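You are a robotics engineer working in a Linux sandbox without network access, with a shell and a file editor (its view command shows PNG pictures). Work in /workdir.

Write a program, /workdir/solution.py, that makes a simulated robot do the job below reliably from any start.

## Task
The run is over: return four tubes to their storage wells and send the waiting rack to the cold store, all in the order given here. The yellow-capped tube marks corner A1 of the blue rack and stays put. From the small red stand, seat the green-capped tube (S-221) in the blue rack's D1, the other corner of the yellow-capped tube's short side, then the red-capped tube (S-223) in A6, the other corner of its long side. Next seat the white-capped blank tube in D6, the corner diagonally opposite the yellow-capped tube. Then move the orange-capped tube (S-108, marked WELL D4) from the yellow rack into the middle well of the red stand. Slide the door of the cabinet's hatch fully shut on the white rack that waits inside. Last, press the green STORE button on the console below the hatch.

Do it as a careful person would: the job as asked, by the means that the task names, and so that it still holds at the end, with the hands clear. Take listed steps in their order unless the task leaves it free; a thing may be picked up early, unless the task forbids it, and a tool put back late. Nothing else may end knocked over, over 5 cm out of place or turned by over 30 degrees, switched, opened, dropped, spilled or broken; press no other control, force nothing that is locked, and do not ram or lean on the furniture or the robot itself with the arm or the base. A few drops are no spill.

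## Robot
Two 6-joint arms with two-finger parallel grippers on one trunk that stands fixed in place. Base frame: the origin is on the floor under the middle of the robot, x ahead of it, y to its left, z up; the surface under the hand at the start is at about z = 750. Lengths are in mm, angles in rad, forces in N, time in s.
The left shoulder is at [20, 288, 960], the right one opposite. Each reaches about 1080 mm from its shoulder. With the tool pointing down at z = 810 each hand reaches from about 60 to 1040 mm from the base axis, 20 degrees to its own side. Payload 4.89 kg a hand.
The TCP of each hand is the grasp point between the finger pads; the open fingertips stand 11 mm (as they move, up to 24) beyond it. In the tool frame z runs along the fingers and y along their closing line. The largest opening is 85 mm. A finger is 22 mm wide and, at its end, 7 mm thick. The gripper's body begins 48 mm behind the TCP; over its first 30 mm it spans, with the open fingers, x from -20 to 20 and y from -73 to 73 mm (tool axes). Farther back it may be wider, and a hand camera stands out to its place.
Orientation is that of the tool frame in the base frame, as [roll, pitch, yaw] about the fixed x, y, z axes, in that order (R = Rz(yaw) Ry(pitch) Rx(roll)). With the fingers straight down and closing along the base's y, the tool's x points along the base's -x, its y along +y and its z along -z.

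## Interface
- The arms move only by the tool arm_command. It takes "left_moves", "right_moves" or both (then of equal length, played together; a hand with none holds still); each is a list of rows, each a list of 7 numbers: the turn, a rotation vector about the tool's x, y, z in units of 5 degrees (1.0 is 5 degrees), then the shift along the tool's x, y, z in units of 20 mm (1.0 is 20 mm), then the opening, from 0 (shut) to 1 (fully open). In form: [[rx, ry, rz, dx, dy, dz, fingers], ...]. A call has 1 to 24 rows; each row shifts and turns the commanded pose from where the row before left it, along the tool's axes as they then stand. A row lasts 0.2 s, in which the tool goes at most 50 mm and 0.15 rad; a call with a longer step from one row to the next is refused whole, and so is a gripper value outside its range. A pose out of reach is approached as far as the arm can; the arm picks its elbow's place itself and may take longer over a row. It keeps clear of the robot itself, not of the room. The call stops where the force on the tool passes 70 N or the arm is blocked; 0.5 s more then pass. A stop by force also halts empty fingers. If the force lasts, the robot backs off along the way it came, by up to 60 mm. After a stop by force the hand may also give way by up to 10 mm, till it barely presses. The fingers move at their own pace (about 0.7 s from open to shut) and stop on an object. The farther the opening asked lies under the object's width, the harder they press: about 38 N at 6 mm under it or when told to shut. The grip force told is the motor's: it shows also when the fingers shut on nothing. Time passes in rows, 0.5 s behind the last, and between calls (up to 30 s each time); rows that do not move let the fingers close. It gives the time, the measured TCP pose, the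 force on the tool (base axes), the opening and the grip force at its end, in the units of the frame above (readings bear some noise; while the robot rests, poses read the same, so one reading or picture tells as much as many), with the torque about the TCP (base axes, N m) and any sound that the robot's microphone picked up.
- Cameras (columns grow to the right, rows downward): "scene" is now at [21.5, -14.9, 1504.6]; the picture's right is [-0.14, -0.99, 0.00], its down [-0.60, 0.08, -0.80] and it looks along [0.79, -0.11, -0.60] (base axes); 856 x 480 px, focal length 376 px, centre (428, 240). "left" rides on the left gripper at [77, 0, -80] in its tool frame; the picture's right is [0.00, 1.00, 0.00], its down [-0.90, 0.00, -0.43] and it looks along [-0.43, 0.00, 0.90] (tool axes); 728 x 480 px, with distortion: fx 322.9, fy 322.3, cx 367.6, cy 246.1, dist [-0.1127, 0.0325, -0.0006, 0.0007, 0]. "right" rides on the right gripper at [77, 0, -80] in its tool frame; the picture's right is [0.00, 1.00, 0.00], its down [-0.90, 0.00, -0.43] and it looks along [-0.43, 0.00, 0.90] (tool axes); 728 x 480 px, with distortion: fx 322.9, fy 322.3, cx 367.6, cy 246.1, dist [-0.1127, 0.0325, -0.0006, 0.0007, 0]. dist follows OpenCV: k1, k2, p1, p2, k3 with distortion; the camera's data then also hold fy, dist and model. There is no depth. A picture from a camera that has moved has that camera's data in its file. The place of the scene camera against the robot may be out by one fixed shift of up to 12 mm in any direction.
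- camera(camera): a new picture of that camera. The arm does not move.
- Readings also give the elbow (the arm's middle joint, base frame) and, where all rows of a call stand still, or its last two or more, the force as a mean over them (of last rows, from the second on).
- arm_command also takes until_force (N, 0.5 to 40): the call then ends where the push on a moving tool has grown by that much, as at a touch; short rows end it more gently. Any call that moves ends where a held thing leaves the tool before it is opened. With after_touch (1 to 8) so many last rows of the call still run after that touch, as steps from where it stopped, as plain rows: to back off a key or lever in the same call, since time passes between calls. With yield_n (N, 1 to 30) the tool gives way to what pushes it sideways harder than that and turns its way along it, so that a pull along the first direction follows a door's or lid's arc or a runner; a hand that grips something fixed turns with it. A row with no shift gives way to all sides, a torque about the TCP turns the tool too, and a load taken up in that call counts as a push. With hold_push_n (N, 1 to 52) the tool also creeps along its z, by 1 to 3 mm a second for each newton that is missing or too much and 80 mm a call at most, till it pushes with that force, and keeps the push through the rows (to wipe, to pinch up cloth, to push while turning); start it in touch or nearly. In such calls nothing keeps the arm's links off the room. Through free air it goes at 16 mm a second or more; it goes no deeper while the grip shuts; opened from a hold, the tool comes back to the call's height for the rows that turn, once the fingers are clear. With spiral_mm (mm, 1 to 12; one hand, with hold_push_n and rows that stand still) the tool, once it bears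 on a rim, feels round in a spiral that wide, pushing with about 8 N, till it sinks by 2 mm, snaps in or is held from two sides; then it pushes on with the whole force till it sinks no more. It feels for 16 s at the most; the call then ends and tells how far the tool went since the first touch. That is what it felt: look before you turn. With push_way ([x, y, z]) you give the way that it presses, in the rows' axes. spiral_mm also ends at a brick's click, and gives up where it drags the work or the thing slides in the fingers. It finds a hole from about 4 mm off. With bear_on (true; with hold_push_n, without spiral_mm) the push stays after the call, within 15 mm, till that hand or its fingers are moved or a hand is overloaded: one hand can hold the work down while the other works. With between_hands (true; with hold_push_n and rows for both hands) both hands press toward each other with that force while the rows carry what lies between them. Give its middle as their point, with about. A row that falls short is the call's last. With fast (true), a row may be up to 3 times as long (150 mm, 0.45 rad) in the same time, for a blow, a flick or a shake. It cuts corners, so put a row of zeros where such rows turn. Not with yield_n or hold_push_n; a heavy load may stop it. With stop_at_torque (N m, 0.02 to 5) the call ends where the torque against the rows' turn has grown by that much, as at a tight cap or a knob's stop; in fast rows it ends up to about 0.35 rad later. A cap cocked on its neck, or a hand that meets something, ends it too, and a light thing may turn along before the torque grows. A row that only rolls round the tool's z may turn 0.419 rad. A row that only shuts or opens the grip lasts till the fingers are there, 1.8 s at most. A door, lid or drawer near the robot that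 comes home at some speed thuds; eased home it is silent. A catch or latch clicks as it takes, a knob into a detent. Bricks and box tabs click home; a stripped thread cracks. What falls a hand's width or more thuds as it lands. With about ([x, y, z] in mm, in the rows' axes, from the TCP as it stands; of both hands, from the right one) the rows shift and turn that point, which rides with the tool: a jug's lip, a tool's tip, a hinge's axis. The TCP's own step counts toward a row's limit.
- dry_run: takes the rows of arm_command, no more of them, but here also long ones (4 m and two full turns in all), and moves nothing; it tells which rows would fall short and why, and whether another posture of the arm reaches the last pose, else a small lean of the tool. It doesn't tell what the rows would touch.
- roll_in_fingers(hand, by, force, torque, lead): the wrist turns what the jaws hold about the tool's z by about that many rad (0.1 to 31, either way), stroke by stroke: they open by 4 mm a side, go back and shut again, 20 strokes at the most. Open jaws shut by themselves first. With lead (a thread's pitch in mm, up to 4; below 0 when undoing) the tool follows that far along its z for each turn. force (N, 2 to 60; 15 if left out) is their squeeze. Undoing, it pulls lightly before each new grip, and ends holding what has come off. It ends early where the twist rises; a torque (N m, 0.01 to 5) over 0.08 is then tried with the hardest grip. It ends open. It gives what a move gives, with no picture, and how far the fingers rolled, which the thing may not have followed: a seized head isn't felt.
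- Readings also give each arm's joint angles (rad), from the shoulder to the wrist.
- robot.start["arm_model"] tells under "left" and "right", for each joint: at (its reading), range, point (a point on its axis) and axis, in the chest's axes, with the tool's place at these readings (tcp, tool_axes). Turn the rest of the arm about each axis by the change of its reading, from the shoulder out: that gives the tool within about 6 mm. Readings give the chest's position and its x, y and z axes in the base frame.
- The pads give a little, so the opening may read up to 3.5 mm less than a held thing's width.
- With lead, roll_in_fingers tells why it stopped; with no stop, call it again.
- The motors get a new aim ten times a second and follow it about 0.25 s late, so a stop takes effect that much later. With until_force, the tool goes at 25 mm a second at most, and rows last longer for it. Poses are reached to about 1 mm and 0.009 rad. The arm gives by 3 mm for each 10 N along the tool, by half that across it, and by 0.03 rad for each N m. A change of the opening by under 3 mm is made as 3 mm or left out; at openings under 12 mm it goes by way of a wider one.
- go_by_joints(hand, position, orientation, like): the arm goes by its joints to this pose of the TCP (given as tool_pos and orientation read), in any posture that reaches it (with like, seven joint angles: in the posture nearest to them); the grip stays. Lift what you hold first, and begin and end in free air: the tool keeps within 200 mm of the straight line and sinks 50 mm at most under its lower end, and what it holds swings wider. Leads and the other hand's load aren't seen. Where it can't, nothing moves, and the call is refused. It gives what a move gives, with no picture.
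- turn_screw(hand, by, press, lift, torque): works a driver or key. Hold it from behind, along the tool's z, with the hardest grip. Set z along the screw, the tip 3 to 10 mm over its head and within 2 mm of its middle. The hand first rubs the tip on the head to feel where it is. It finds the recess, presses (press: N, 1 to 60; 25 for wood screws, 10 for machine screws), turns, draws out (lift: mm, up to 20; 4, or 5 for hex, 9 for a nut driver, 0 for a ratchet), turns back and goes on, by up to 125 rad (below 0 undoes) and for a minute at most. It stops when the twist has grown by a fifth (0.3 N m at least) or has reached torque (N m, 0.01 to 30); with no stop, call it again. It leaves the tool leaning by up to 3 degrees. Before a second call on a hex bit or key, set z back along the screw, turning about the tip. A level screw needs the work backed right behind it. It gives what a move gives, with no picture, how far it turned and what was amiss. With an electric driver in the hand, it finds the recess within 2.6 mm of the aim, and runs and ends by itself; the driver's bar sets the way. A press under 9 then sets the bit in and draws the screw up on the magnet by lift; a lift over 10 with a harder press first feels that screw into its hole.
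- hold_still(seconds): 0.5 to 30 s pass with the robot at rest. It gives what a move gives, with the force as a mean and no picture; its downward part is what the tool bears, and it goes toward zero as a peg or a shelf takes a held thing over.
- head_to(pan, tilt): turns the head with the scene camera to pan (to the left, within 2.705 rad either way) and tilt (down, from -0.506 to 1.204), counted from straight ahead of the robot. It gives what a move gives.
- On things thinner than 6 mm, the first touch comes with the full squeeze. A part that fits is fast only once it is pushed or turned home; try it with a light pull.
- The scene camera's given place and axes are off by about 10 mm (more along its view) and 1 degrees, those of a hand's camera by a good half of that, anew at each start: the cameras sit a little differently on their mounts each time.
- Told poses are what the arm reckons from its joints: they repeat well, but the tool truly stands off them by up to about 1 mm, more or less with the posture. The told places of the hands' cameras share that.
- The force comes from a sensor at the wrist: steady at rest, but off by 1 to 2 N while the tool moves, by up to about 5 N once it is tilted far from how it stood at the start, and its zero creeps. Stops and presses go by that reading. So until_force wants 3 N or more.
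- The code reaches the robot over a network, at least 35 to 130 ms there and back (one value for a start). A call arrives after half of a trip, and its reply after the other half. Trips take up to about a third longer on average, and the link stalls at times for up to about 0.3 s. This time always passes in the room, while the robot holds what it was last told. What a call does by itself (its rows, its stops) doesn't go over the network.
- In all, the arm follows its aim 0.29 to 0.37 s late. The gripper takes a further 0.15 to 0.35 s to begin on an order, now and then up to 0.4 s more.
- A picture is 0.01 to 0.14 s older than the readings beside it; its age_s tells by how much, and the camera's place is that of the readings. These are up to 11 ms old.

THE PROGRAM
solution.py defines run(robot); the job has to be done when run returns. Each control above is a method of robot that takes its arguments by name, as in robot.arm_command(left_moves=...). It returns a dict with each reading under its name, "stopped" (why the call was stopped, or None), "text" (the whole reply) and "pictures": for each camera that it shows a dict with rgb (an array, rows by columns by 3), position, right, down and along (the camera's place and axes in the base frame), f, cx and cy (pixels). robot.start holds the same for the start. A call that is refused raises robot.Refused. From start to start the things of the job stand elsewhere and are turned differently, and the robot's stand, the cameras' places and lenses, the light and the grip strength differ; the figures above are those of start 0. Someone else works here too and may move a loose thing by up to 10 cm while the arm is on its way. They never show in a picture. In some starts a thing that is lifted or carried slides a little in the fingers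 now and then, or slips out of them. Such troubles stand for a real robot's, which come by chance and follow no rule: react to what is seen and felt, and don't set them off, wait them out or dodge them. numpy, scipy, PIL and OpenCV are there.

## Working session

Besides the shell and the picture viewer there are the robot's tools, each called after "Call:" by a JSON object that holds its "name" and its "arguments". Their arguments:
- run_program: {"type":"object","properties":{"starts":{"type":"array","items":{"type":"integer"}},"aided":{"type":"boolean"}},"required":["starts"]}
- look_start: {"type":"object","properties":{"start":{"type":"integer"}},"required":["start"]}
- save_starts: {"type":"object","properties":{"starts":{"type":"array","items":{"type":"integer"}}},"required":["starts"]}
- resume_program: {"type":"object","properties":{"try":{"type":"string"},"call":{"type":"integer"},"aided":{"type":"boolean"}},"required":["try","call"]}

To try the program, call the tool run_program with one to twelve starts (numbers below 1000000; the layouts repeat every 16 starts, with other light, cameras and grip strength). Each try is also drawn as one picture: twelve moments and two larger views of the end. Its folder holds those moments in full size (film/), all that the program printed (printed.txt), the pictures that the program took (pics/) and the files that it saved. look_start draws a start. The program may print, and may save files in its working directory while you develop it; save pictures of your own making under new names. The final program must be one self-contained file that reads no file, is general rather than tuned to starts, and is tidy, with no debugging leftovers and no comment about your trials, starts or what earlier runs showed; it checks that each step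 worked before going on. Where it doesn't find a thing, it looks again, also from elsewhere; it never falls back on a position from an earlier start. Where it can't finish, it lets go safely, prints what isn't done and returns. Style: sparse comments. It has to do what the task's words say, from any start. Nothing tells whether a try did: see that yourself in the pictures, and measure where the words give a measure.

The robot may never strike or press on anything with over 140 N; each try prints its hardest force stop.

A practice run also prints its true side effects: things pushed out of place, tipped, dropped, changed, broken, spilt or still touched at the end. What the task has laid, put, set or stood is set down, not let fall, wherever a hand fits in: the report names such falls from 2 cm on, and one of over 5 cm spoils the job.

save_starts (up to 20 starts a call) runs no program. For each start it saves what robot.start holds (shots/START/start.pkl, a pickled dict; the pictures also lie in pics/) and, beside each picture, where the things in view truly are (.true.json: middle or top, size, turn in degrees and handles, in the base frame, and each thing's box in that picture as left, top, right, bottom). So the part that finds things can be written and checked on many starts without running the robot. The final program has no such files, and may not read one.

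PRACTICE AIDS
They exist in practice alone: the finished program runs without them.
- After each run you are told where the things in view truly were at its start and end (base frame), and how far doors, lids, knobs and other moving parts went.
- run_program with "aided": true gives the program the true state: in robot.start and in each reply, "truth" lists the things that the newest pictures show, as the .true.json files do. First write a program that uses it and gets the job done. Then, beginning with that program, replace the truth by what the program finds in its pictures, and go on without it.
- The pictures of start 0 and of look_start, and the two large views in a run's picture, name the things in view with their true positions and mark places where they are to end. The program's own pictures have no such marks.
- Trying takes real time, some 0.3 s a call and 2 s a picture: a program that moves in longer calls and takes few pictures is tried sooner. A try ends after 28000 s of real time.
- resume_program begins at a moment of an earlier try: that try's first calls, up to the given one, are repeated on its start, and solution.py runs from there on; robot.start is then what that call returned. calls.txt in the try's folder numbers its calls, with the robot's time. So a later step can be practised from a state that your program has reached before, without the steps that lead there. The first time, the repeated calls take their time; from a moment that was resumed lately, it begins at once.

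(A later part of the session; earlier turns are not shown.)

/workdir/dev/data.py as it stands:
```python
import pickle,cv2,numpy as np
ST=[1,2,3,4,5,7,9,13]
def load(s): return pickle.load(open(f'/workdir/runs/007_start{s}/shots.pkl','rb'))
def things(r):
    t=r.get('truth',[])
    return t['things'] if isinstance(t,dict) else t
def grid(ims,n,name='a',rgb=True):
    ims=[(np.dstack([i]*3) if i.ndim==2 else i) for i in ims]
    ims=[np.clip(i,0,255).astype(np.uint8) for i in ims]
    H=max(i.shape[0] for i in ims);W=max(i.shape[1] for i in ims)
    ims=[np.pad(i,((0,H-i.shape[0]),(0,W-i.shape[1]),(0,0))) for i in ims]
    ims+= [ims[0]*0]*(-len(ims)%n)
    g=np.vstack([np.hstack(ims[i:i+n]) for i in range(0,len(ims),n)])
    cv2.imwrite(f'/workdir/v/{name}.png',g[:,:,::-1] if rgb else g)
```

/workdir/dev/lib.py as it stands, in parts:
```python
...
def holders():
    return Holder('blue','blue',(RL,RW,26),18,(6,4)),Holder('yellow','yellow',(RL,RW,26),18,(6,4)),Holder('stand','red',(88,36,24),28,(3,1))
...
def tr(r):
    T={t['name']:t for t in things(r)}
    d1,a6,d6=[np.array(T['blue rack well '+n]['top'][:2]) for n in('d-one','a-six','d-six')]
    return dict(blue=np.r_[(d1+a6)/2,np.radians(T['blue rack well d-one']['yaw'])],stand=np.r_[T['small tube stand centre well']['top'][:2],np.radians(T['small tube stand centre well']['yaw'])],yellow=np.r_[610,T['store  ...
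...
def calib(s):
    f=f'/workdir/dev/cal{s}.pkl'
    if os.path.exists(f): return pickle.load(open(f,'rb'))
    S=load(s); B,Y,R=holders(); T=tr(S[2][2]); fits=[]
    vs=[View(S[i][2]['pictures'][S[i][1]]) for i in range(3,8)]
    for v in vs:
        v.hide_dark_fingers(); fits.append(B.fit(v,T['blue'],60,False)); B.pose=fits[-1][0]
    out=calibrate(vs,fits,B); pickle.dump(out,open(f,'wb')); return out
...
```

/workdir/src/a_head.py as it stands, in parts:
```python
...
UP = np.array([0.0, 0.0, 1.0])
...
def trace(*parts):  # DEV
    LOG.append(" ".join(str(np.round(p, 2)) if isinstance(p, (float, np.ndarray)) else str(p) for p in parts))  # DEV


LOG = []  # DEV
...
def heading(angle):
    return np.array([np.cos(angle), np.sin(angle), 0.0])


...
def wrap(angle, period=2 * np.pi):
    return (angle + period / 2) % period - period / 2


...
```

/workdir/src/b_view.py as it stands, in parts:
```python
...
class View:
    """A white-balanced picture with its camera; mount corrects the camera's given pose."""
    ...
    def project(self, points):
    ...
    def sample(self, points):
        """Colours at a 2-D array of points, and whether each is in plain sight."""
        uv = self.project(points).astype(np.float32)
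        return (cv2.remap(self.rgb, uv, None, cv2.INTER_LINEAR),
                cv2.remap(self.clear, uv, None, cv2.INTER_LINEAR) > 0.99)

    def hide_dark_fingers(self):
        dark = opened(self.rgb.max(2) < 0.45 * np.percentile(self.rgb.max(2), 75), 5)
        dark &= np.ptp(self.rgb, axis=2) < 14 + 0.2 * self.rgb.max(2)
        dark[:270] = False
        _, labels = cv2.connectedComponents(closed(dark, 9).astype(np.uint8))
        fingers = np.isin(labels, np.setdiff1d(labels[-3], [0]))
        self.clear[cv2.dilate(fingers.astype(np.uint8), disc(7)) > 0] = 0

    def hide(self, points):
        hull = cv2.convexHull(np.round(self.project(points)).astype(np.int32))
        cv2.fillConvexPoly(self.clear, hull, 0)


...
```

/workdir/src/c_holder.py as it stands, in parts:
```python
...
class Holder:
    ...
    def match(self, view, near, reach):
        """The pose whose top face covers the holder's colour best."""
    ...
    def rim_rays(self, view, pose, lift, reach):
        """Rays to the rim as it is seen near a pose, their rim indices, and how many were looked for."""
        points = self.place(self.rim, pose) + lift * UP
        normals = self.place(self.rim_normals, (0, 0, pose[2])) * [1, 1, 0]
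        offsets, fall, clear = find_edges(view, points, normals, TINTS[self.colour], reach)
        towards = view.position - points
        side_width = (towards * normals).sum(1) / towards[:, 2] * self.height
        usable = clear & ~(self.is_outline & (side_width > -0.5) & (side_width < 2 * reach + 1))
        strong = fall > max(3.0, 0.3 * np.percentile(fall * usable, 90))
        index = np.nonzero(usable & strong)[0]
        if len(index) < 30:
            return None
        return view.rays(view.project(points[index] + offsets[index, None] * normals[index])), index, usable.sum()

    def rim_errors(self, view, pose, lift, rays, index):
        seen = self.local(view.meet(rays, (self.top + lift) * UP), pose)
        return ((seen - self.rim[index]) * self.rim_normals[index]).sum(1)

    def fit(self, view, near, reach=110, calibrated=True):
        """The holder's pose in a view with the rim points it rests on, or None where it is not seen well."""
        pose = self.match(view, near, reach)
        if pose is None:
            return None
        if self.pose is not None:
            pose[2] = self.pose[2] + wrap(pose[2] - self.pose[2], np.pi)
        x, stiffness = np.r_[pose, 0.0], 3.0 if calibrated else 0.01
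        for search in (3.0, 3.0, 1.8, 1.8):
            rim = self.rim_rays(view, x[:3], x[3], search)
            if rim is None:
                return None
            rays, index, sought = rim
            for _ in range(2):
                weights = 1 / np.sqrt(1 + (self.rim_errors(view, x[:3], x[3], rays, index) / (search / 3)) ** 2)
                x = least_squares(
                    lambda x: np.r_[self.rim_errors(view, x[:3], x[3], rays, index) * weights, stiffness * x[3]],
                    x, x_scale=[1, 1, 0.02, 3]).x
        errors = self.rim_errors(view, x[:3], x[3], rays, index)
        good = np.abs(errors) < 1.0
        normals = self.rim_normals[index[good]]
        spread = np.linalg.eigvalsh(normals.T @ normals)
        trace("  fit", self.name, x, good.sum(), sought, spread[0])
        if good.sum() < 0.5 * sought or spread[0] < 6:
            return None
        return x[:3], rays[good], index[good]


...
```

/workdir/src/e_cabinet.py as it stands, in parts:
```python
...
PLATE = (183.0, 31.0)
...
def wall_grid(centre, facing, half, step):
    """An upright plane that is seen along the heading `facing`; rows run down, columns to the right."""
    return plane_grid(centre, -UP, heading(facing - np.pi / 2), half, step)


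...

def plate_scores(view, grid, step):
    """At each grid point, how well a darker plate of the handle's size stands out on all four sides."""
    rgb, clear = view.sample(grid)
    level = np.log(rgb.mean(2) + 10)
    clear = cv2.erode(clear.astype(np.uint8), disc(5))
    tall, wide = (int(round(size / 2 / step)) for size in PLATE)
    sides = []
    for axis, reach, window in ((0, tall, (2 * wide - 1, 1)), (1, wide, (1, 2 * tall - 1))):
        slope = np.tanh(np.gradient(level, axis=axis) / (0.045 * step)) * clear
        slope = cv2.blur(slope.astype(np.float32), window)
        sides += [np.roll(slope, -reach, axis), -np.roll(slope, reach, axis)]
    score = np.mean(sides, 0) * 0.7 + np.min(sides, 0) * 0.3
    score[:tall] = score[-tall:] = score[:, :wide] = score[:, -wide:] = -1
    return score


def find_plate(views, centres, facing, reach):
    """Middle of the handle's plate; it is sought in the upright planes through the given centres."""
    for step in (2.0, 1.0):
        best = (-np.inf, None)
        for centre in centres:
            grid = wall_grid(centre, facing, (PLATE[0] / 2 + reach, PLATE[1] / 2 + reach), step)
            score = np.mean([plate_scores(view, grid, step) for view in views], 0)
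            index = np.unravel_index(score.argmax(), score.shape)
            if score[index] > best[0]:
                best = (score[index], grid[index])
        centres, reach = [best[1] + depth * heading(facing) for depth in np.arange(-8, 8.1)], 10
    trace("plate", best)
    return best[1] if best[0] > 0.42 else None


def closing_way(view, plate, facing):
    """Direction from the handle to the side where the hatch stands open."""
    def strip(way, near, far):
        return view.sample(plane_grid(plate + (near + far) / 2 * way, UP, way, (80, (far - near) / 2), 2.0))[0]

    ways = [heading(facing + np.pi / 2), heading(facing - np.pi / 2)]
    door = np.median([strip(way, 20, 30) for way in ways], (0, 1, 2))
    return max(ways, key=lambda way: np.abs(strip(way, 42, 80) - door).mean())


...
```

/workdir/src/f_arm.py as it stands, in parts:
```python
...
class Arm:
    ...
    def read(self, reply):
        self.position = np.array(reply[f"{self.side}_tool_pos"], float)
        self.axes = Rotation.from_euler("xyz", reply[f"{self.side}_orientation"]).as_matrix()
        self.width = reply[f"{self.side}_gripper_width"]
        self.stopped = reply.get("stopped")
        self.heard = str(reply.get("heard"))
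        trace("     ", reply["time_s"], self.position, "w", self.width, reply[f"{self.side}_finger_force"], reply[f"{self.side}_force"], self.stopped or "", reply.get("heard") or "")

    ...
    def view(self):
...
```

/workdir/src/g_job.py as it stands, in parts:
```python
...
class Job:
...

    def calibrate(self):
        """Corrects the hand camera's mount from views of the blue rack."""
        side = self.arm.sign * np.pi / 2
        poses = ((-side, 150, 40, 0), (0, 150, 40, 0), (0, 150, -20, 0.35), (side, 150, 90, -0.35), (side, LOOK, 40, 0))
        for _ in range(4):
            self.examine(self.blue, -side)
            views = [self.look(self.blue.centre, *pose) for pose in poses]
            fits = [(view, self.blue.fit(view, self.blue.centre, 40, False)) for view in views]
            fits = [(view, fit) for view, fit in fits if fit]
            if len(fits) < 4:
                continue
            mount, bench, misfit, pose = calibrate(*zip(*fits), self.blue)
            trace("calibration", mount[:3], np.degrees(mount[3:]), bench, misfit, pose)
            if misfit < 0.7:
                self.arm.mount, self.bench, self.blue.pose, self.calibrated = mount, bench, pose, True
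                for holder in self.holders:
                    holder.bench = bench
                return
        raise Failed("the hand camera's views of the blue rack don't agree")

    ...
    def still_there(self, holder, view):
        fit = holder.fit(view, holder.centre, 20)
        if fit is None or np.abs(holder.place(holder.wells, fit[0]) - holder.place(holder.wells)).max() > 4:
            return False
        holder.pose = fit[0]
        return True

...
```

Call:
{"name": "run_program", "arguments": {"starts": [20,23]}}

```text
start 20: the program ran to its end; ended at 178 s after 137 calls; force stops 1, the hardest at 70 N; side effects: none; picture: runs/008_start20/film.png
truly, at the start (base frame, mm): sample tube middle [470.0, 218.0, 775.0], turned -90.0 degrees; blue rack well d-one top [484.0, -33.0, 753.0], turned -17.0 degrees; blue rack well a-six top [586.0, -7.0, 753.0], turned -17.0 degrees; blank tube middle [470.0, 190.0, 775.0], turned -90.0 degrees; blue rack well d-six top [570.0, -59.0, 753.0], turned -17.0 degrees; small tube stand centre well top [470.0, 190.0, 753.0], turned -90.0 degrees; hatch sliding door middle [1067.0, -21.0, 1283.0], slid to 142.0 (shut 0.0, open 232.0); store button middle [818.0, 335.0, 799.0], slid to -0.0 (shut 0.0, open 3.0); expired sample tube middle [500.0, 19.0, 775.0], turned -5.0 degrees; clear guard door middle [651.0, 611.0, 1416.0], turned to 0.0 degrees (shut 0.0, open 60.0)
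truly, at the end (base frame, mm): sample tube middle [484.0, -33.0, 775.0], turned -89.0 degrees; blue rack well d-one top [484.0, -33.0, 753.0], turned -17.0 degrees; sample tube middle [587.0, -7.0, 775.0], turned -90.0 degrees; blue rack well a-six top [586.0, -7.0, 753.0], turned -17.0 degrees; blue rack well d-six top [570.0, -59.0, 753.0], turned -17.0 degrees; sample tube middle [471.0, 190.0, 775.0], turned -90.0 degrees; small tube stand centre well top [470.0, 190.0, 753.0], turned -90.0 degrees; hatch sliding door middle [1067.0, -21.0, 1283.0], slid to 142.0 (shut 0.0, open 232.0); store button middle [818.0, 335.0, 799.0], slid to -0.0 (shut 0.0, open 3.0); expired sample tube middle [500.0, 19.0, 775.0], turned -5.0 degrees; tube cap middle [1127.0, 128.0, 1184.0], turned -76.0 degrees; tube cap middle [1147.0, 234.0, 1195.0], turned -105.0 degrees; sample tube middle [1138.0, 225.0, 1176.0], turned -105.0 degrees; sample tube middle [1127.0, 128.0, 1162.0], turned -76.0 degrees; tube cap middle [1167.0, 199.0, 1184.0], turned -107.0 degrees; tube rack middle [1156.0, 173.0, 1150.0], turned -92.0 degrees
truly, parts that move: hatch sliding door slides from 0 (shut) to 232 (open) mm: 142 at the start, 142 to 142 on the way, 142 at the end; store button slides from 0 (shut) to 3 (open) mm: -0 at the start, -0 to -0 on the way, -0 at the end; clear guard door turns from 0 (shut) to 60 (open) degrees: 0 at the start, 0 to 0 on the way, 0 at the end; warmer temperature dial turns from 0 (shut) to 180 (open) degrees: 0 at the start, 0 to 0 on the way, 0 at the end; warmer start button slides from 0 (shut) to 3 (open) mm: -0 at the start, -0 to -0 on the way, -0 at the end; vortexer mode dial turns from 0 (shut) to 90 (open) degrees: 0 at the start, 0 to 0 on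 the way, 0 at the end; vortexer cup slides from 0 (shut) to 3 (open) mm: -0 at the start, -0 to -0 on the way, -0 at the end; scan button slides from 0 (shut) to 3 (open) mm: -0 at the start, -0 to -0 on the way, -0 at the end
Stopped: the door isn't seen to be shut. Not done: shut the hatch, press STORE.

start 23: the program ran to its end; ended at 86 s after 81 calls; force stops 0; side effects: none; picture: runs/008_start23/film.png
truly, at the start (base frame, mm): sample tube middle [470.0, -82.0, 775.0], turned -90.0 degrees; blue rack well d-one top [603.0, -264.0, 753.0], turned -176.0 degrees; sample tube middle [470.0, -138.0, 775.0], turned -90.0 degrees; blue rack well a-six top [517.0, -324.0, 753.0], turned -176.0 degrees; blank tube middle [470.0, -110.0, 775.0], turned -90.0 degrees; blue rack well d-six top [513.0, -271.0, 753.0], turned -176.0 degrees; sample tube middle [583.0, -125.0, 775.0], turned -90.0 degrees; small tube stand centre well top [470.0, -110.0, 753.0], turned -90.0 degrees; hatch sliding door middle [1067.0, -321.0, 1283.0], slid to 142.0 (shut 0.0, open 232.0); store button middle [818.0, 35.0, 799.0], slid to -0.0 (shut 0.0, open 3.0); expired sample tube middle [607.0, -318.0, 775.0], turned -164.0 degrees; clear guard door middle [650.0, 311.0, 1416.0], turned to 0.0 degrees (shut 0.0, open 60.0)
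truly, at the end (base frame, mm): sample tube middle [470.0, -82.0, 775.0], turned -90.0 degrees; blue rack well d-one top [603.0, -264.0, 753.0], turned -176.0 degrees; sample tube middle [470.0, -138.0, 775.0], turned -90.0 degrees; blue rack well a-six top [517.0, -324.0, 753.0], turned -176.0 degrees; blank tube middle [470.0, -110.0, 775.0], turned -90.0 degrees; blue rack well d-six top [513.0, -271.0, 753.0], turned -176.0 degrees; sample tube middle [583.0, -125.0, 775.0], turned -90.0 degrees; small tube stand centre well top [470.0, -110.0, 753.0], turned -90.0 degrees; hatch sliding door middle [1067.0, -321.0, 1283.0], slid to 142.0 (shut 0.0, open 232.0); store button middle [818.0, 35.0, 799.0], slid to -0.0 (shut 0.0, open 3.0); expired sample tube middle [607.0, -318.0, 775.0], turned -164.0 degrees; tube cap middle [470.0, -82.0, 797.0], turned -90.0 degrees; tube cap middle [470.0, -110.0, 797.0], turned -90.0 degrees; tube cap middle [470.0, -138.0, 797.0], turned -90.0 degrees; small tube stand middle [470.0, -110.0, 762.0], turned -90.0 degrees; tube cap middle [583.0, -125.0, 797.0], turned -90.0 degrees
truly, parts that move: hatch sliding door slides from 0 (shut) to 232 (open) mm: 142 at the start, 142 to 142 on the way, 142 at the end; store button slides from 0 (shut) to 3 (open) mm: -0 at the start, -0 to -0 on the way, -0 at the end; clear guard door turns from 0 (shut) to 60 (open) degrees: 0 at the start, 0 to 0 on the way, 0 at the end; scan button slides from 0 (shut) to 3 (open) mm: -0 at the start, -0 to -0 on the way, -0 at the end; warmer temperature dial turns from 0 (shut) to 180 (open) degrees: 0 at the start, 0 to 0 on the way, 0 at the end; warmer start button slides from 0 (shut) to 3 (open) mm: -0 at the start, -0 to -0 on the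 way, -0 at the end
green tube: the red stand isn't where it was seen
green tube: the red stand isn't where it was seen
green tube: the red stand isn't where it was seen
green tube: the red stand isn't where it was seen
green tube: the red stand isn't where it was seen
green tube: the red stand isn't where it was seen
green tube: the red stand isn't where it was seen
green tube: the red stand isn't where it was seen
green tube: the red stand isn't where it was seen
Stopped: the red stand isn't where it was seen. Not done: green tube to D1, red tube to A6, white tube to D6, orange tube to the stand, shut the hatch, press STORE.
```

```bash
cd /workdir && ls runs runs/008_start20 && grep -v '^      ' runs/008_start20/log.txt | grep -v '   pic' | head -90; echo ......; sed -n '/===== shut/,$p' runs/008_start20/log.txt | cut -c1-220 | head -40
```

```text
runs:
003_start0
004_start0
005_start0
006_start0
007_start1
007_start13
007_start2
007_start3
007_start4
007_start5
007_start7
007_start9
008_start20
008_start23

runs/008_start20:
calls.txt
film
film.png
log.txt
pics
printed.txt
shots.pkl
solution.py
===== find the racks
spots [534.65  -7.82   0.  ] [606.   139.91   0.  ] [466.44 195.35   0.  ]
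hatch [1071.27  135.57 1290.26] 0.26 0.34 0.63
  fit blue rack [ 5.3605e+02 -1.6290e+01 -3.0000e-01  3.7900e+00] 518 528 249.85
  fit blue rack [ 5.3625e+02 -1.6030e+01 -3.0000e-01  4.1700e+00] 583 590 270.0
  fit blue rack [ 5.3193e+02 -1.8480e+01 -3.0000e-01  4.0400e+00] 582 590 269.99
  fit blue rack [ 5.3083e+02 -1.8350e+01 -3.0000e-01  2.8700e+00] 569 590 268.0
  fit blue rack [ 5.3396e+02 -2.1000e+01 -3.0000e-01  5.6800e+00] 515 528 246.98
  fit blue rack [ 5.3447e+02 -2.2160e+01 -3.0000e-01  4.2000e+00] 573 590 268.46
calibration [0.91 0.19 4.6 ] [-0.3  -0.45 -0.23] 750.52 0.3 [ 5.3521e+02 -1.9230e+01 -3.0000e-01]
===== green tube to D1
  fit red stand [ 4.6986e+02  1.9110e+02 -1.5800e+00 -2.4000e-01] 131 172 32.73
cap red stand green 0 [0. 1.]
  fit red stand [ 4.7001e+02  1.9058e+02 -1.5800e+00 -1.8000e-01] 119 154 15.85
  fit blue rack [ 5.3489e+02 -1.9410e+01 -3.0000e-01 -2.5000e-01] 573 590 268.46
cap blue rack yellow 3 [0. 1.]
hold [-0.08  0.39  3.35 -0.   -0.  ] 1.0
  fit blue rack [ 5.345e+02 -2.002e+01 -3.000e-01  3.400e-01] 444 451 199.85
miss [-0.66 -0.62]
seated 2.52
  fit blue rack [ 5.3517e+02 -1.9180e+01 -3.0000e-01 -6.0000e-02] 560 590 258.18
cap blue rack green 0 [0. 1.]
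===== red tube to A6
  fit red stand [ 4.7012e+02  1.9090e+02 -1.5800e+00 -2.8000e-01] 145 172 44.79
cap red stand red 2 [0.03 1.  ]
  fit red stand [ 4.7034e+02  1.9050e+02 -1.5800e+00 -2.7000e-01] 97 120 44.72
  fit blue rack [ 5.3503e+02 -1.9120e+01 -3.0000e-01 -7.0000e-02] 559 590 257.05
cap blue rack yellow 3 [0. 1.]
hold [ 0.03  0.39  2.8   0.   -0.01] 1.0
  fit blue rack [ 5.3515e+02 -1.9080e+01 -3.0000e-01 -5.1000e-01] 421 455 203.43
miss [0.   0.06]
seated 2.58
  fit blue rack [ 5.3491e+02 -1.8980e+01 -3.0000e-01 -1.7000e-01] 548 590 256.44
cap blue rack red 23 [0. 1.]
===== white tube to D6
  fit red stand [ 4.7016e+02  1.9120e+02 -1.5800e+00 -3.3000e-01] 162 172 52.93
cap red stand white 1 [0.2 1. ]
  fit red stand [ 4.7038e+02  1.9072e+02 -1.5800e+00 -2.9000e-01] 133 145 51.21
  fit blue rack [ 5.3485e+02 -1.9060e+01 -3.0000e-01 -1.0000e-01] 546 590 254.57
cap blue rack yellow 3 [0. 1.]
hold [ 0.38  0.31  3.36 -0.    0.  ] 1.0
  fit blue rack [ 5.3554e+02 -1.9760e+01 -3.0000e-01 -2.7000e-01] 261 279 112.27
miss [ 0.7  -0.57]
seated 2.41
  fit blue rack [ 5.3502e+02 -1.8860e+01 -3.0000e-01 -1.7000e-01] 542 590 252.59
cap blue rack white 20 [0.57 1.  ]
===== orange tube to the stand
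  fit yellow rack [609.99 131.07  -1.58   0.  ] 554 590 257.98
cap yellow rack orange 0 [0. 1.]
  fit yellow rack [ 6.0947e+02  1.3106e+02 -1.5800e+00 -1.7000e-01] 487 541 194.09
  fit red stand [ 4.7019e+02  1.9100e+02 -1.5800e+00 -2.7000e-01] 172 172 60.0
hold [-0.13 -0.01  3.03  0.01 -0.01] 1.0
  fit red stand [ 4.7049e+02  1.9095e+02 -1.5800e+00 -1.5000e-01] 101 101 29.71
miss [-0.15 -0.03]
seated 2.35
  fit red stand [ 4.7025e+02  1.9117e+02 -1.5800e+00 -3.0000e-01] 163 172 55.5
cap red stand orange 1 [0. 1.]
===== shut the hatch
plate (np.float32(0.50944555), array([1143.21624496,  197.63007688, 1258.26191383]))
door [1143.22  197.63 1258.26] [-0.  1.  0.] 0.0 58.0
shut? False -3.88 58.0
shut? False -2.4 51.0
shut? False -0.54 48.0
shut? False -1.37 47.0
......
===== shut the hatch
      130.2 [ 674.2   85.1 1100. ] w 85.3 0.0 [-0.5, 0.5, 0.0]  
      133.9 [ 762.5  181.6 1270.1] w 85.3 0.0 [1.4, 0.9, 0.0]  
   pic 26
      135.7 [ 784.4   13.6 1270. ] w 85.3 0.0 [1.1, 1.6, 0.8]  
   pic 27
plate (np.float32(0.50944555), array([1143.21624496,  197.63007688, 1258.26191383]))
      139.3 [ 943.   197.5 1298.5] w 85.3 0.1 [1.3, 0.6, 0.1]  
   pic 28
door [1143.22  197.63 1258.26] [-0.  1.  0.] 0.0 58.0
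      140.7 [1038.1  197.5 1258.5] w 51.2 0.1 [1.1, 0.8, -0.3]  
      142.8 [1074.4  197.5 1258. ] w 51.2 0.0 [0.8, 0.9, 0.1]  
      144.6 [1074.3  197.5 1258. ] w 0.0 24.7 [1.0, 0.8, 0.1]  
      146.1 [1074.3  197.5 1258. ] w 34.0 0.1 [1.0, 0.9, 0.1]  
      147.4 [1004.1  197.6 1258. ] w 34.0 0.1 [0.7, 1.1, -0.2]  
      149.2 [ 942.9  197.2 1298.1] w 85.3 0.1 [0.9, 1.0, -0.6]  
   pic 29
shut? False -3.88 58.0
      150.6 [1038.1  201.4 1258.3] w 51.2 0.2 [0.5, 1.0, 0.2]  
      152.9 [1073.7  199.4 1258.3] w 50.8 0.1 [-0.3, -1.8, 0.3] stopped in row 2 (left hand): the force on the tool changed by as much as was asked; the commanded pose now lies on the row's line, as far along as the tool
      154.5 [1073.9  201.9 1258.6] w 0.0 30.8 [0.5, 0.6, -0.1]  
      156.0 [1073.9  201.8 1258.6] w 34.0 0.1 [0.7, 0.5, -0.3]  
      157.2 [1003.6  202.6 1258.2] w 34.0 0.1 [0.7, 1.3, -0.6]  
      159.0 [ 943.5  203.3 1298. ] w 85.3 0.1 [1.0, 1.3, -0.3]  
   pic 30
shut? False -2.4 51.0
      160.4 [1037.9  204.3 1258.8] w 51.2 0.0 [1.2, 0.7, 0.2]  
      162.5 [1068.   204.1 1257.7] w 51.2 0.0 [1.9, 0.2, -1.5] stopped in row 2 (left hand): the force on the tool changed by as much as was asked; the commanded pose now lies on the row's line, as far along as the tool 
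      164.2 [1068.1  205.1 1258.1] w 0.0 30.4 [1.2, 1.3, -0.7]  
      165.8 [1068.2  205.1 1258.1] w 34.0 0.0 [1.0, 1.4, -0.6]  
      166.9 [ 998.   205.4 1257.8] w 34.0 0.1 [1.7, 0.6, -0.7]  
      168.7 [ 943.1  204.  1298.5] w 85.3 0.1 [1.1, 0.9, -0.3]  
   pic 31
shut? False -0.54 48.0
      170.1 [1037.6  204.5 1259.2] w 51.2 0.0 [1.4, 0.4, -0.3]  
      172.1 [1066.8  203.6 1259.6] w 51.2 0.0 [1.2, 1.4, -0.5] stopped in row 2 (left hand): the force on the tool passed its limit at 70 N (the readings are from after the stop); the commanded pose is now the measured o
      173.8 [1067.1  203.9 1259.2] w 0.0 29.6 [1.5, 1.0, -0.3]  
      175.3 [1067.1  203.9 1259.2] w 34.0 0.1 [1.6, 0.7, -0.4]  
      176.6 [ 997.1  204.2 1259.2] w 34.0 0.2 [0.8, 0.8, 0.0]  
      178.4 [ 943.6  205.1 1298.4] w 84.8 0.0 [1.8, 1.2, 0.1]  
```

```bash
cd /workdir && head -48 runs/008_start23/log.txt | cut -c1-200
```

```text
===== find the racks
      0.0 [ 327.  -208.9 1350.2] w 85.1 0.0 [0.0, 0.0, 0.0]  
      0.0 [ 380.7   75.3 1350.2] w 85.1 0.0 [0.0, 0.0, 0.0]  
      1.6 [ 280.1 -329.6 1349.9] w 85.1 0.2 [-0.1, 0.1, -0.2]  
      3.7 [ 279.5  329.8 1350. ] w 85.1 0.1 [0.4, 0.0, 0.4]  
spots [ 553.02 -290.83    0.  ] [ 605.84 -168.28    0.  ] [ 464.13 -108.75    0.  ]
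hatch [1059.11 -181.09 1293.45] 0.26 0.35 0.62
      10.8 [ 552.6 -251.4  884.7] w 85.1 0.0 [-0.3, 0.0, -0.2]  
   pic 0
  fit blue rack [ 5.6713e+02 -3.0322e+02  8.0000e-02  1.7450e+01] 572 590 259.63
      12.6 [ 567.3 -264.   900.5] w 85.1 0.1 [-0.3, -0.1, -0.3]  
   pic 1
      16.6 [ 606.9 -302.8  900.3] w 85.1 0.1 [-0.4, 0.5, -0.2]  
   pic 2
      18.4 [ 547.  -303.7  900.5] w 85.1 0.1 [-0.2, 0.8, 1.0]  
   pic 3
      22.6 [ 566.8 -393.   899.9] w 85.1 0.0 [-0.3, 1.5, 0.3]  
   pic 4
      24.3 [ 567.3 -343.2  885.7] w 85.1 0.0 [-0.3, -0.2, -0.3]  
   pic 5
  fit blue rack [ 5.6706e+02 -3.0337e+02  8.0000e-02  1.7850e+01] 583 590 269.65
  fit blue rack [ 5.5190e+02 -3.0101e+02  8.0000e-02  1.7700e+01] 578 590 263.63
  fit blue rack [ 5.4576e+02 -3.0112e+02  8.0000e-02  1.4360e+01] 549 590 241.36
  fit blue rack [ 5.5389e+02 -2.9225e+02  8.0000e-02  1.8840e+01] 518 528 248.49
  fit blue rack [ 5.5360e+02 -2.8597e+02  8.0000e-02  1.7400e+01] 577 590 271.33
calibration [ 7.85  1.4  19.75] [ 0.31 -0.46  0.28] 750.23 0.37 [ 5.605e+02 -2.946e+02  7.000e-02]
===== green tube to D1
      29.8 [ 567.4 -343.3  885.6] w 30.0 0.1 [-0.1, 0.0, -0.4]  
      31.8 [ 463.1 -148.6  885.1] w 30.0 0.0 [-0.4, -0.2, -0.2]  
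   pic 6
  fit red stand [ 4.7054e+02 -1.1033e+02 -1.5700e+00 -1.1000e-01] 148 172 42.94
cap red stand green 0 [0. 1.]
      33.4 [469.9 -82.7 838.3] w 30.0 0.0 [-0.2, 0.0, 0.0]  
   pic 7
  fit red stand [ 4.8188e+02 -1.0713e+02 -1.1500e+00  3.0000e-02] 19 89 8.29
FAILED the red stand isn't where it was seen
      34.7 [470.  -82.9 838.2] w 30.0 0.0 [-0.8, -0.4, 0.0]  
      35.8 [470.1 -83.9 885.4] w 30.0 0.0 [-0.4, 0.2, -0.5]  
      36.8 [469.9 -83.6 885.5] w 30.0 0.1 [-0.3, 0.4, -0.3]  
      38.0 [ 469.8 -150.3  885.2] w 30.0 0.1 [-0.1, 0.7, 0.3]  
   pic 8
  fit red stand [ 4.7077e+02 -1.1019e+02 -1.5700e+00 -1.4000e-01] 143 172 41.63
cap red stand green 0 [0. 1.]
      39.6 [471.4 -82.  837.8] w 30.0 0.0 [0.1, -0.1, 0.3]  
   pic 9
  fit red stand [ 4.8240e+02 -1.0736e+02 -1.1500e+00  1.0000e-02] 20 90 9.08
FAILED the red stand isn't where it was seen
      40.9 [471.5 -82.3 838.1] w 30.0 0.0 [0.0, -0.3, 0.4]  
```

```bash
cd /workdir/dev && cat >> lib.py <<'E'
def shots(run):
    S=pickle.load(open(glob.glob(f'/workdir/runs/{run}*/shots.pkl')[0] if '_' not in run else f'/workdir/runs/{run}/shots.pkl','rb'))
    return [({**s[0],'rgb':cv2.imdecode(s[0]['rgb'],1)},)+s[1:] for s in S]
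def vw(s,dark=True):
    v=View(s[0],s[3])
    if dark: v.hide_dark_fingers()
    else: v.clear[420:]=0
    return v
E
cat > t7.py <<'E'
from lib import *
S=shots('008_start20'); S2=shots('008_start23')
ims=[S[i][0]['rgb'] for i in (26,27,28)]
v=vw(S2[7]); ims.append(v.rgb*(0.5+0.5*v.clear[...,None]))
vs=[vw(S[i],False) for i in (26,27)]
for v in vs: ims.append(v.sample(wall_grid(np.array([1068,120,1290.]),0,(220,330),1.0))[0])
grid(ims,2)
for x in range(1055,1085,5):
    g=wall_grid(np.array([x,89,1238.]),0,(110,40),2.0); print(x,[plate_scores(v,g,2.0).max().round(2) for v in vs],np.mean([plate_scores(v,g,2.0) for v in vs],0).max())
E
python t7.py
```

```text
1055 [np.float32(0.43), np.float32(0.43)] 0.37306067
1060 [np.float32(0.44), np.float32(0.44)] 0.43772018
1065 [np.float32(0.56), np.float32(0.59)] 0.47479185
1070 [np.float32(0.56), np.float32(0.53)] 0.44664365
1075 [np.float32(0.47), np.float32(0.55)] 0.51125
1080 [np.float32(0.42), np.float32(0.32)] 0.3423295
```

View /workdir/v/a.png

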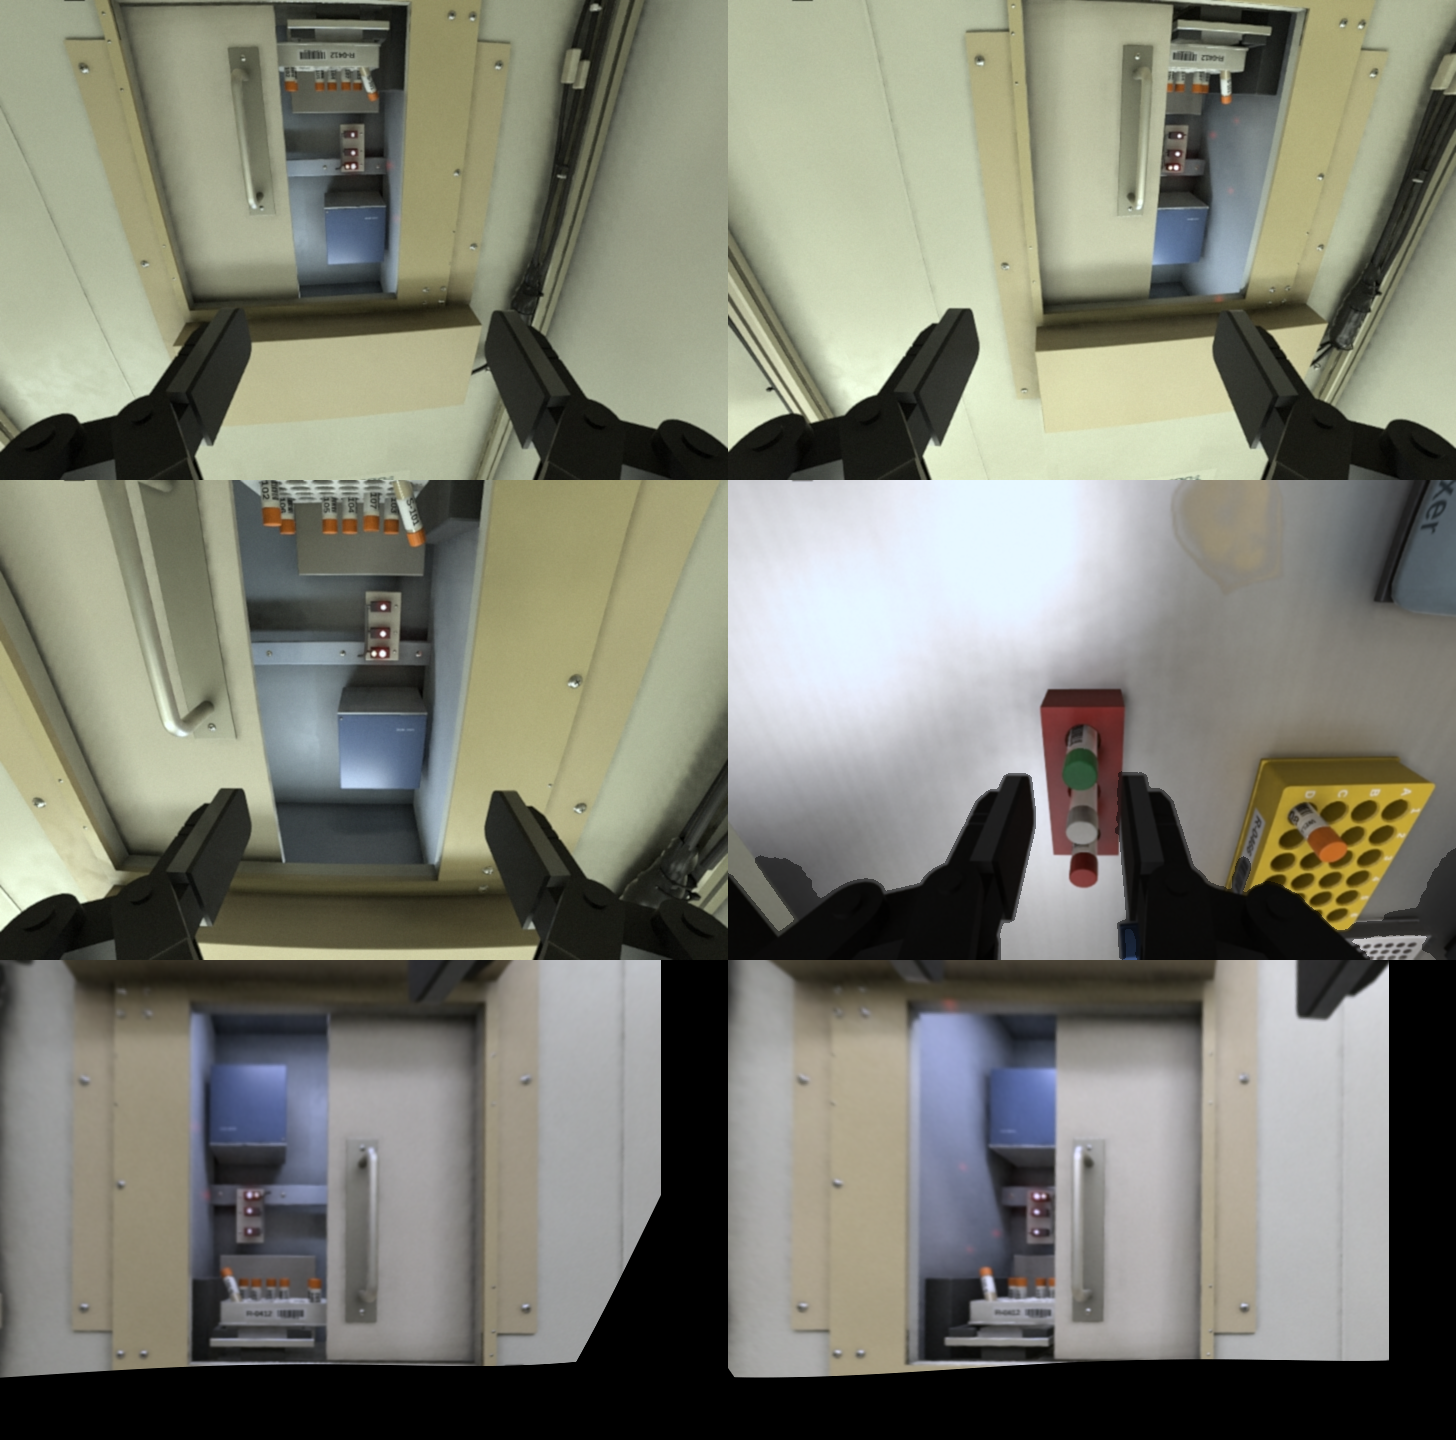

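```bash
cd /workdir && python - <<'E'
s=open('src/e_cabinet.py').read()
a=s.index('def plate_scores'); b=s.index('def closing_way')
s=s[:a]+'''def plate_scores(view, grid, step):
    """At each grid point, how well a darker plate of the handle's size stands out from a plain grey face."""
    rgb, clear = view.sample(grid)
    level = np.log(rgb.mean(2) + 10)
    tall, wide = (int(round(size / 2 / step)) for size in PLATE)
    sides = []
    for axis, reach, window in ((0, tall, (2 * wide - 1, 1)), (1, wide, (1, 2 * tall - 1))):
        rise = np.roll(level, -round(2.6 / step + 0.3), axis) - np.roll(level, round(2.6 / step + 0.3), axis)
        rise = cv2.blur(np.tanh(rise / 0.12), window)
        sides += [np.roll(rise, -reach, axis), -np.roll(rise, reach, axis)]

    gap, band = round(5 / step), round(9 / step)
    ring = np.pad(np.zeros((2 * (tall + gap) + 1, 2 * (wide + gap) + 1), np.float32), band, constant_values=1)

    def around(values):
        return cv2.filter2D(values.astype(np.float32), -1, ring / ring.sum(), borderType=cv2.BORDER_CONSTANT)

    unevenness = np.sqrt(np.maximum(around(level ** 2) - around(level) ** 2, 0))
    colourful = around(np.ptp(rgb, axis=2) / (rgb.max(2) + 10))
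    score = 0.7 * np.mean(sides, 0) + 0.3 * np.min(sides, 0)
    score -= 3 * np.maximum(unevenness - 0.08, 0) + 3 * np.maximum(colourful - 0.06, 0)
    return np.where(around(clear) > 0.97, score, -1.0)


def find_plate(views, centres, facing, reach):
    """Middle of the handle's plate; it is sought in the upright planes through the given centres."""
    for step in (1.7, 1.0):
        best = (-np.inf, None)
        for centre in centres:
            grid = wall_grid(centre, facing, np.array(PLATE) / 2 + 16 + reach, step)
            score = np.mean([plate_scores(view, grid, step) for view in views], 0)
            index = np.unravel_index(score.argmax(), score.shape)
            if score[index] > best[0]:
                best = (score[index], grid[index])
        centres, reach = [best[1] + depth * heading(facing) for depth in np.arange(-7, 7.1)], 8
    trace("plate", *best)
    return best[1] if best[0] > 0.35 else None


'''+s[b:]
open('src/e_cabinet.py','w').write(s)

s=open('src/c_holder.py').read()
a=s.index('    def fit(self'); b=s.index('def calibrate')
s=s[:a]+'''    def refine(self, view, pose, calibrated=True):
        """The pose that fits the rim's edges, with the rays to them and their indices; None where few fit."""
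        x, stiffness = np.r_[pose, 0.0], 3.0 if calibrated else 0.01
        for search in (3.0, 3.0, 1.8, 1.8):
            rays, index, sought = self.rim_rays(view, x[:3], x[3], search)
            if len(index) < 25:
                return None
            for _ in range(2):
                weights = 1 / np.sqrt(1 + (self.rim_errors(view, x[:3], x[3], rays, index) / (search / 3)) ** 2)
                x = least_squares(
                    lambda x: np.r_[self.rim_errors(view, x[:3], x[3], rays, index) * weights, stiffness * x[3]],
                    x, x_scale=[1, 1, 0.02, 3]).x
        good = np.abs(self.rim_errors(view, x[:3], x[3], rays, index)) < 1.0
        rays, index = rays[good], index[good]
        normals = self.rim_normals[index]
        firmness = np.linalg.eigvalsh(normals.T @ normals)[0]
        outline = self.is_outline[index].sum() / max(self.is_outline[sought].sum(), 1)
        trace("  fit", self.name, x, len(index), sought.sum(), firmness, outline)
        if len(index) < 0.45 * sought.sum() or outline < 0.55 or firmness < 6:
            return None
        return x[:3], rays, index

    def fit(self, view, near, reach, calibrated=True):
        pose = self.match(view, near, reach)
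        if pose is None:
            return None
        if self.pose is not None:
            pose[2] = self.pose[2] + wrap(pose[2] - self.pose[2], np.pi)
        return self.refine(view, pose, calibrated)


'''+s[b:]
s=s.replace('''        index = np.nonzero(usable & strong)[0]
        if len(index) < 30:
            return None
        return view.rays(view.project(points[index] + offsets[index, None] * normals[index])), index, usable.sum()
''','''        index = np.nonzero(usable & strong)[0]
        return view.rays(view.project(points + offsets[:, None] * normals))[index], index, usable
''').replace("their rim indices, and how many were looked for.","their rim indices, and which points were looked for.")
open('src/c_holder.py','w').write(s)

s=open('src/g_job.py').read()
s=s.replace("fit = holder.fit(view, holder.centre, 20)","fit = holder.refine(view, holder.pose)")
open('src/g_job.py','w').write(s)
s=open('src/a_head.py').read()
s=s.replace('''str(np.round(p, 2)) if isinstance(p, (float, np.ndarray)) else str(p)''','''str(np.round(np.asarray(p, float), 2).tolist()) if isinstance(p, (float, np.floating, np.ndarray)) else str(p)''')
open('src/a_head.py','w').write(s)
E
cd dev && cat > t5.py <<'E'
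from lib import *
import time
sets=[]
for s in ST:
    S=load(s); m=calib(s)[0]; off=0 if s!=7 else -300
    vs=[View(S[i][2]['pictures'][S[i][1]],m) for i in (30,31,32,33)]
    for v in vs: v.clear[420:]=0
    sets.append((s,off,vs))
S=shots('008_start20'); sets.append((20,0,[vw(S[i],False) for i in (26,27)]))
for s,off,vs in sets:
    LOG.clear(); t=time.time(); c=np.array([1060,120+off,1300.])
    pl=find_plate(vs[:2],[c-50*UP+[d,0,0] for d in np.arange(-130,150,6.)],0,140); t=time.time()-t
    # best rival away from the plate
    rival=-1
    for d in np.arange(-130,150,6.):
        g=wall_grid(c-50*UP+[d,0,0],0,np.array(PLATE)/2+156,1.7); sc=np.mean([plate_scores(v,g,1.7) for v in vs[:2]],0)
        far=np.linalg.norm((g-[1068,89+off,1238])*[0.5,1,0.3],axis=2)>20
        rival=max(rival,sc[far].max())
    for v in vs[2:]: find_plate([v],[pl],0,8)
    print(s,LOG,'rival %.2f'%rival,'%.1fs'%t)
E
python t5.py; cat > t8.py <<'E'
from lib import *
B,Y,R=holders()
for s in ST:
    S=load(s); m,bench=calib(s)[:2]; T=tr(S[8][2])
    for h in (B,Y,R): h.bench=bench
    out=[]
    for i,h,key in ((9,R,'stand'),(14,R,'stand'),(19,R,'stand'),(24,Y,'yellow'),(12,B,'blue'),(17,B,'blue'),(22,B,'blue'),(27,R,'stand')):
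        v=View(S[i][2]['pictures'][S[i][1]],m); v.hide_dark_fingers(); LOG.clear()
        if i in (12,17,22,27):
            p,a=S[i][2]['tool']; v.hide(p+np.vstack([np.array([[0,0,4],[0,0,55]])+9*heading(t) for t in np.arange(8)*np.pi/4])@a.T)
        f=h.refine(v,T[key]+[1.5,-1.5,0.01]); w=LOG[-1].split()[-4:]
        out.append(('NO' if f is None else '%.1f'%np.linalg.norm((f[0]-T[key])[:2]))+f'({int(w[0])/int(w[1]):.2f} {float(w[2]):.0f} {w[3]})')
    print(s,*out)
S=shots('008_start23'); R.bench=750.2; LOG.clear(); R.refine(vw(S[7]),np.array([470.5,-110.3,-1.57])); print(LOG)
E
python t8.py
```

```text
1 ['plate 0.85 [1071.0, 88.4, 1236.4]', 'plate 0.43 [1070.0, 90.1, 1244.2]', 'plate 0.41 [1064.0, 90.5, 1240.4]'] rival 0.44 2.2s
2 ['plate 0.85 [1065.0, 88.7, 1237.8]', 'plate -0.91 [1059.0, 118.8, 1360.7]', 'plate 0.4 [1058.0, 90.6, 1242.8]'] rival 0.44 2.1s
3 ['plate 0.85 [1069.0, 87.7, 1237.1]', 'plate 0.35 [1067.0, 89.4, 1245.9]', 'plate 0.35 [1062.0, 89.1, 1240.1]'] rival 0.41 2.1s
4 ['plate 0.86 [1070.0, 90.1, 1240.5]', 'plate 0.39 [1071.0, 90.8, 1249.0]', 'plate 0.34 [1063.0, 88.0, 1244.5]'] rival 0.42 2.7s
5 ['plate 0.83 [1067.0, 90.4, 1237.1]', 'plate 0.28 [1072.0, 89.7, 1245.6]', 'plate 0.42 [1060.0, 87.8, 1241.4]'] rival 0.44 2.7s
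7 ['plate 0.87 [1069.0, -210.6, 1237.1]', 'plate 0.45 [1069.0, -210.6, 1244.9]', 'plate 0.46 [1062.0, -210.2, 1241.1]'] rival 0.41 2.7s
9 ['plate 0.82 [1069.0, 89.4, 1237.1]', 'plate -0.92 [1062.0, 119.5, 1358.0]', 'plate 0.39 [1062.0, 87.5, 1242.1]'] rival 0.40 2.6s
13 ['plate 0.87 [1069.0, 90.4, 1237.1]', 'plate -0.92 [1064.0, 120.5, 1359.0]', 'plate 0.37 [1063.0, 92.3, 1240.1]'] rival 0.41 2.6s
20 ['plate 0.68 [1071.0, 92.8, 1239.1]'] rival 0.42 2.2s
1 0.6(0.75 16 0.92) 0.7(0.76 42 1.0) 0.4(0.90 50 1.0) 0.6(0.85 219 0.96) 0.3(0.96 239 0.95) 1.0(1.00 95 1.0) 0.8(0.94 111 0.96) 0.6(1.00 30 1.0)
2 1.5(0.78 17 0.92) 1.1(0.74 40 1.0) 1.2(0.90 50 1.0) 1.4(0.89 190 0.95) 1.8(0.95 208 0.91) 1.2(0.92 199 0.85) 1.8(0.95 94 0.92) 1.2(1.00 30 1.0)
3 1.3(0.77 17 0.92) 1.2(0.77 43 1.0) 1.2(0.91 52 1.0) 1.5(0.90 233 0.96) 1.1(0.97 221 1.0) 2.1(0.92 177 0.9) 1.5(0.92 222 0.87) 0.8(1.00 30 1.0)
4 2.3(0.80 18 0.92) 1.4(0.80 45 1.0) 1.0(0.90 50 1.0) 2.1(0.86 221 0.96) 1.3(0.96 195 0.97) 2.3(0.93 206 0.78) 2.3(0.94 105 0.91) 0.7(1.00 30 1.0)
5 1.0(0.75 15 0.92) 1.3(0.77 40 1.0) 1.5(0.90 50 1.0) 1.5(0.85 219 0.96) 1.4(0.96 226 0.95) 1.1(1.00 86 1.0) 1.6(0.92 145 0.92) 1.5(1.00 29 1.0)
7 1.5(0.69 33 0.9) 0.7(0.82 23 0.91) 1.2(0.85 48 1.0) 1.9(0.86 125 1.0) 1.3(0.98 176 0.99) 1.5(0.94 218 0.86) 2.0(0.91 161 0.89) 1.1(1.00 30 1.0)
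9 0.6(0.77 17 0.91) 0.6(0.75 40 1.0) 1.0(0.87 48 1.0) 0.9(0.81 211 0.95) 0.1(0.96 73 0.95) 0.8(0.96 233 0.95) 0.6(0.92 214 0.91) 1.0(1.00 30 1.0)
13 0.8(0.81 21 0.91) 0.4(0.78 44 1.0) 0.7(0.91 51 1.0) 0.5(0.93 198 0.96) 0.3(0.97 194 0.97) 0.7(0.92 199 0.85) 0.8(0.90 73 0.86) 0.7(1.00 12 1.0)
['  fit stand [470.24, -110.04, -1.57, -0.25] 101 144 31.59 0.91']
```

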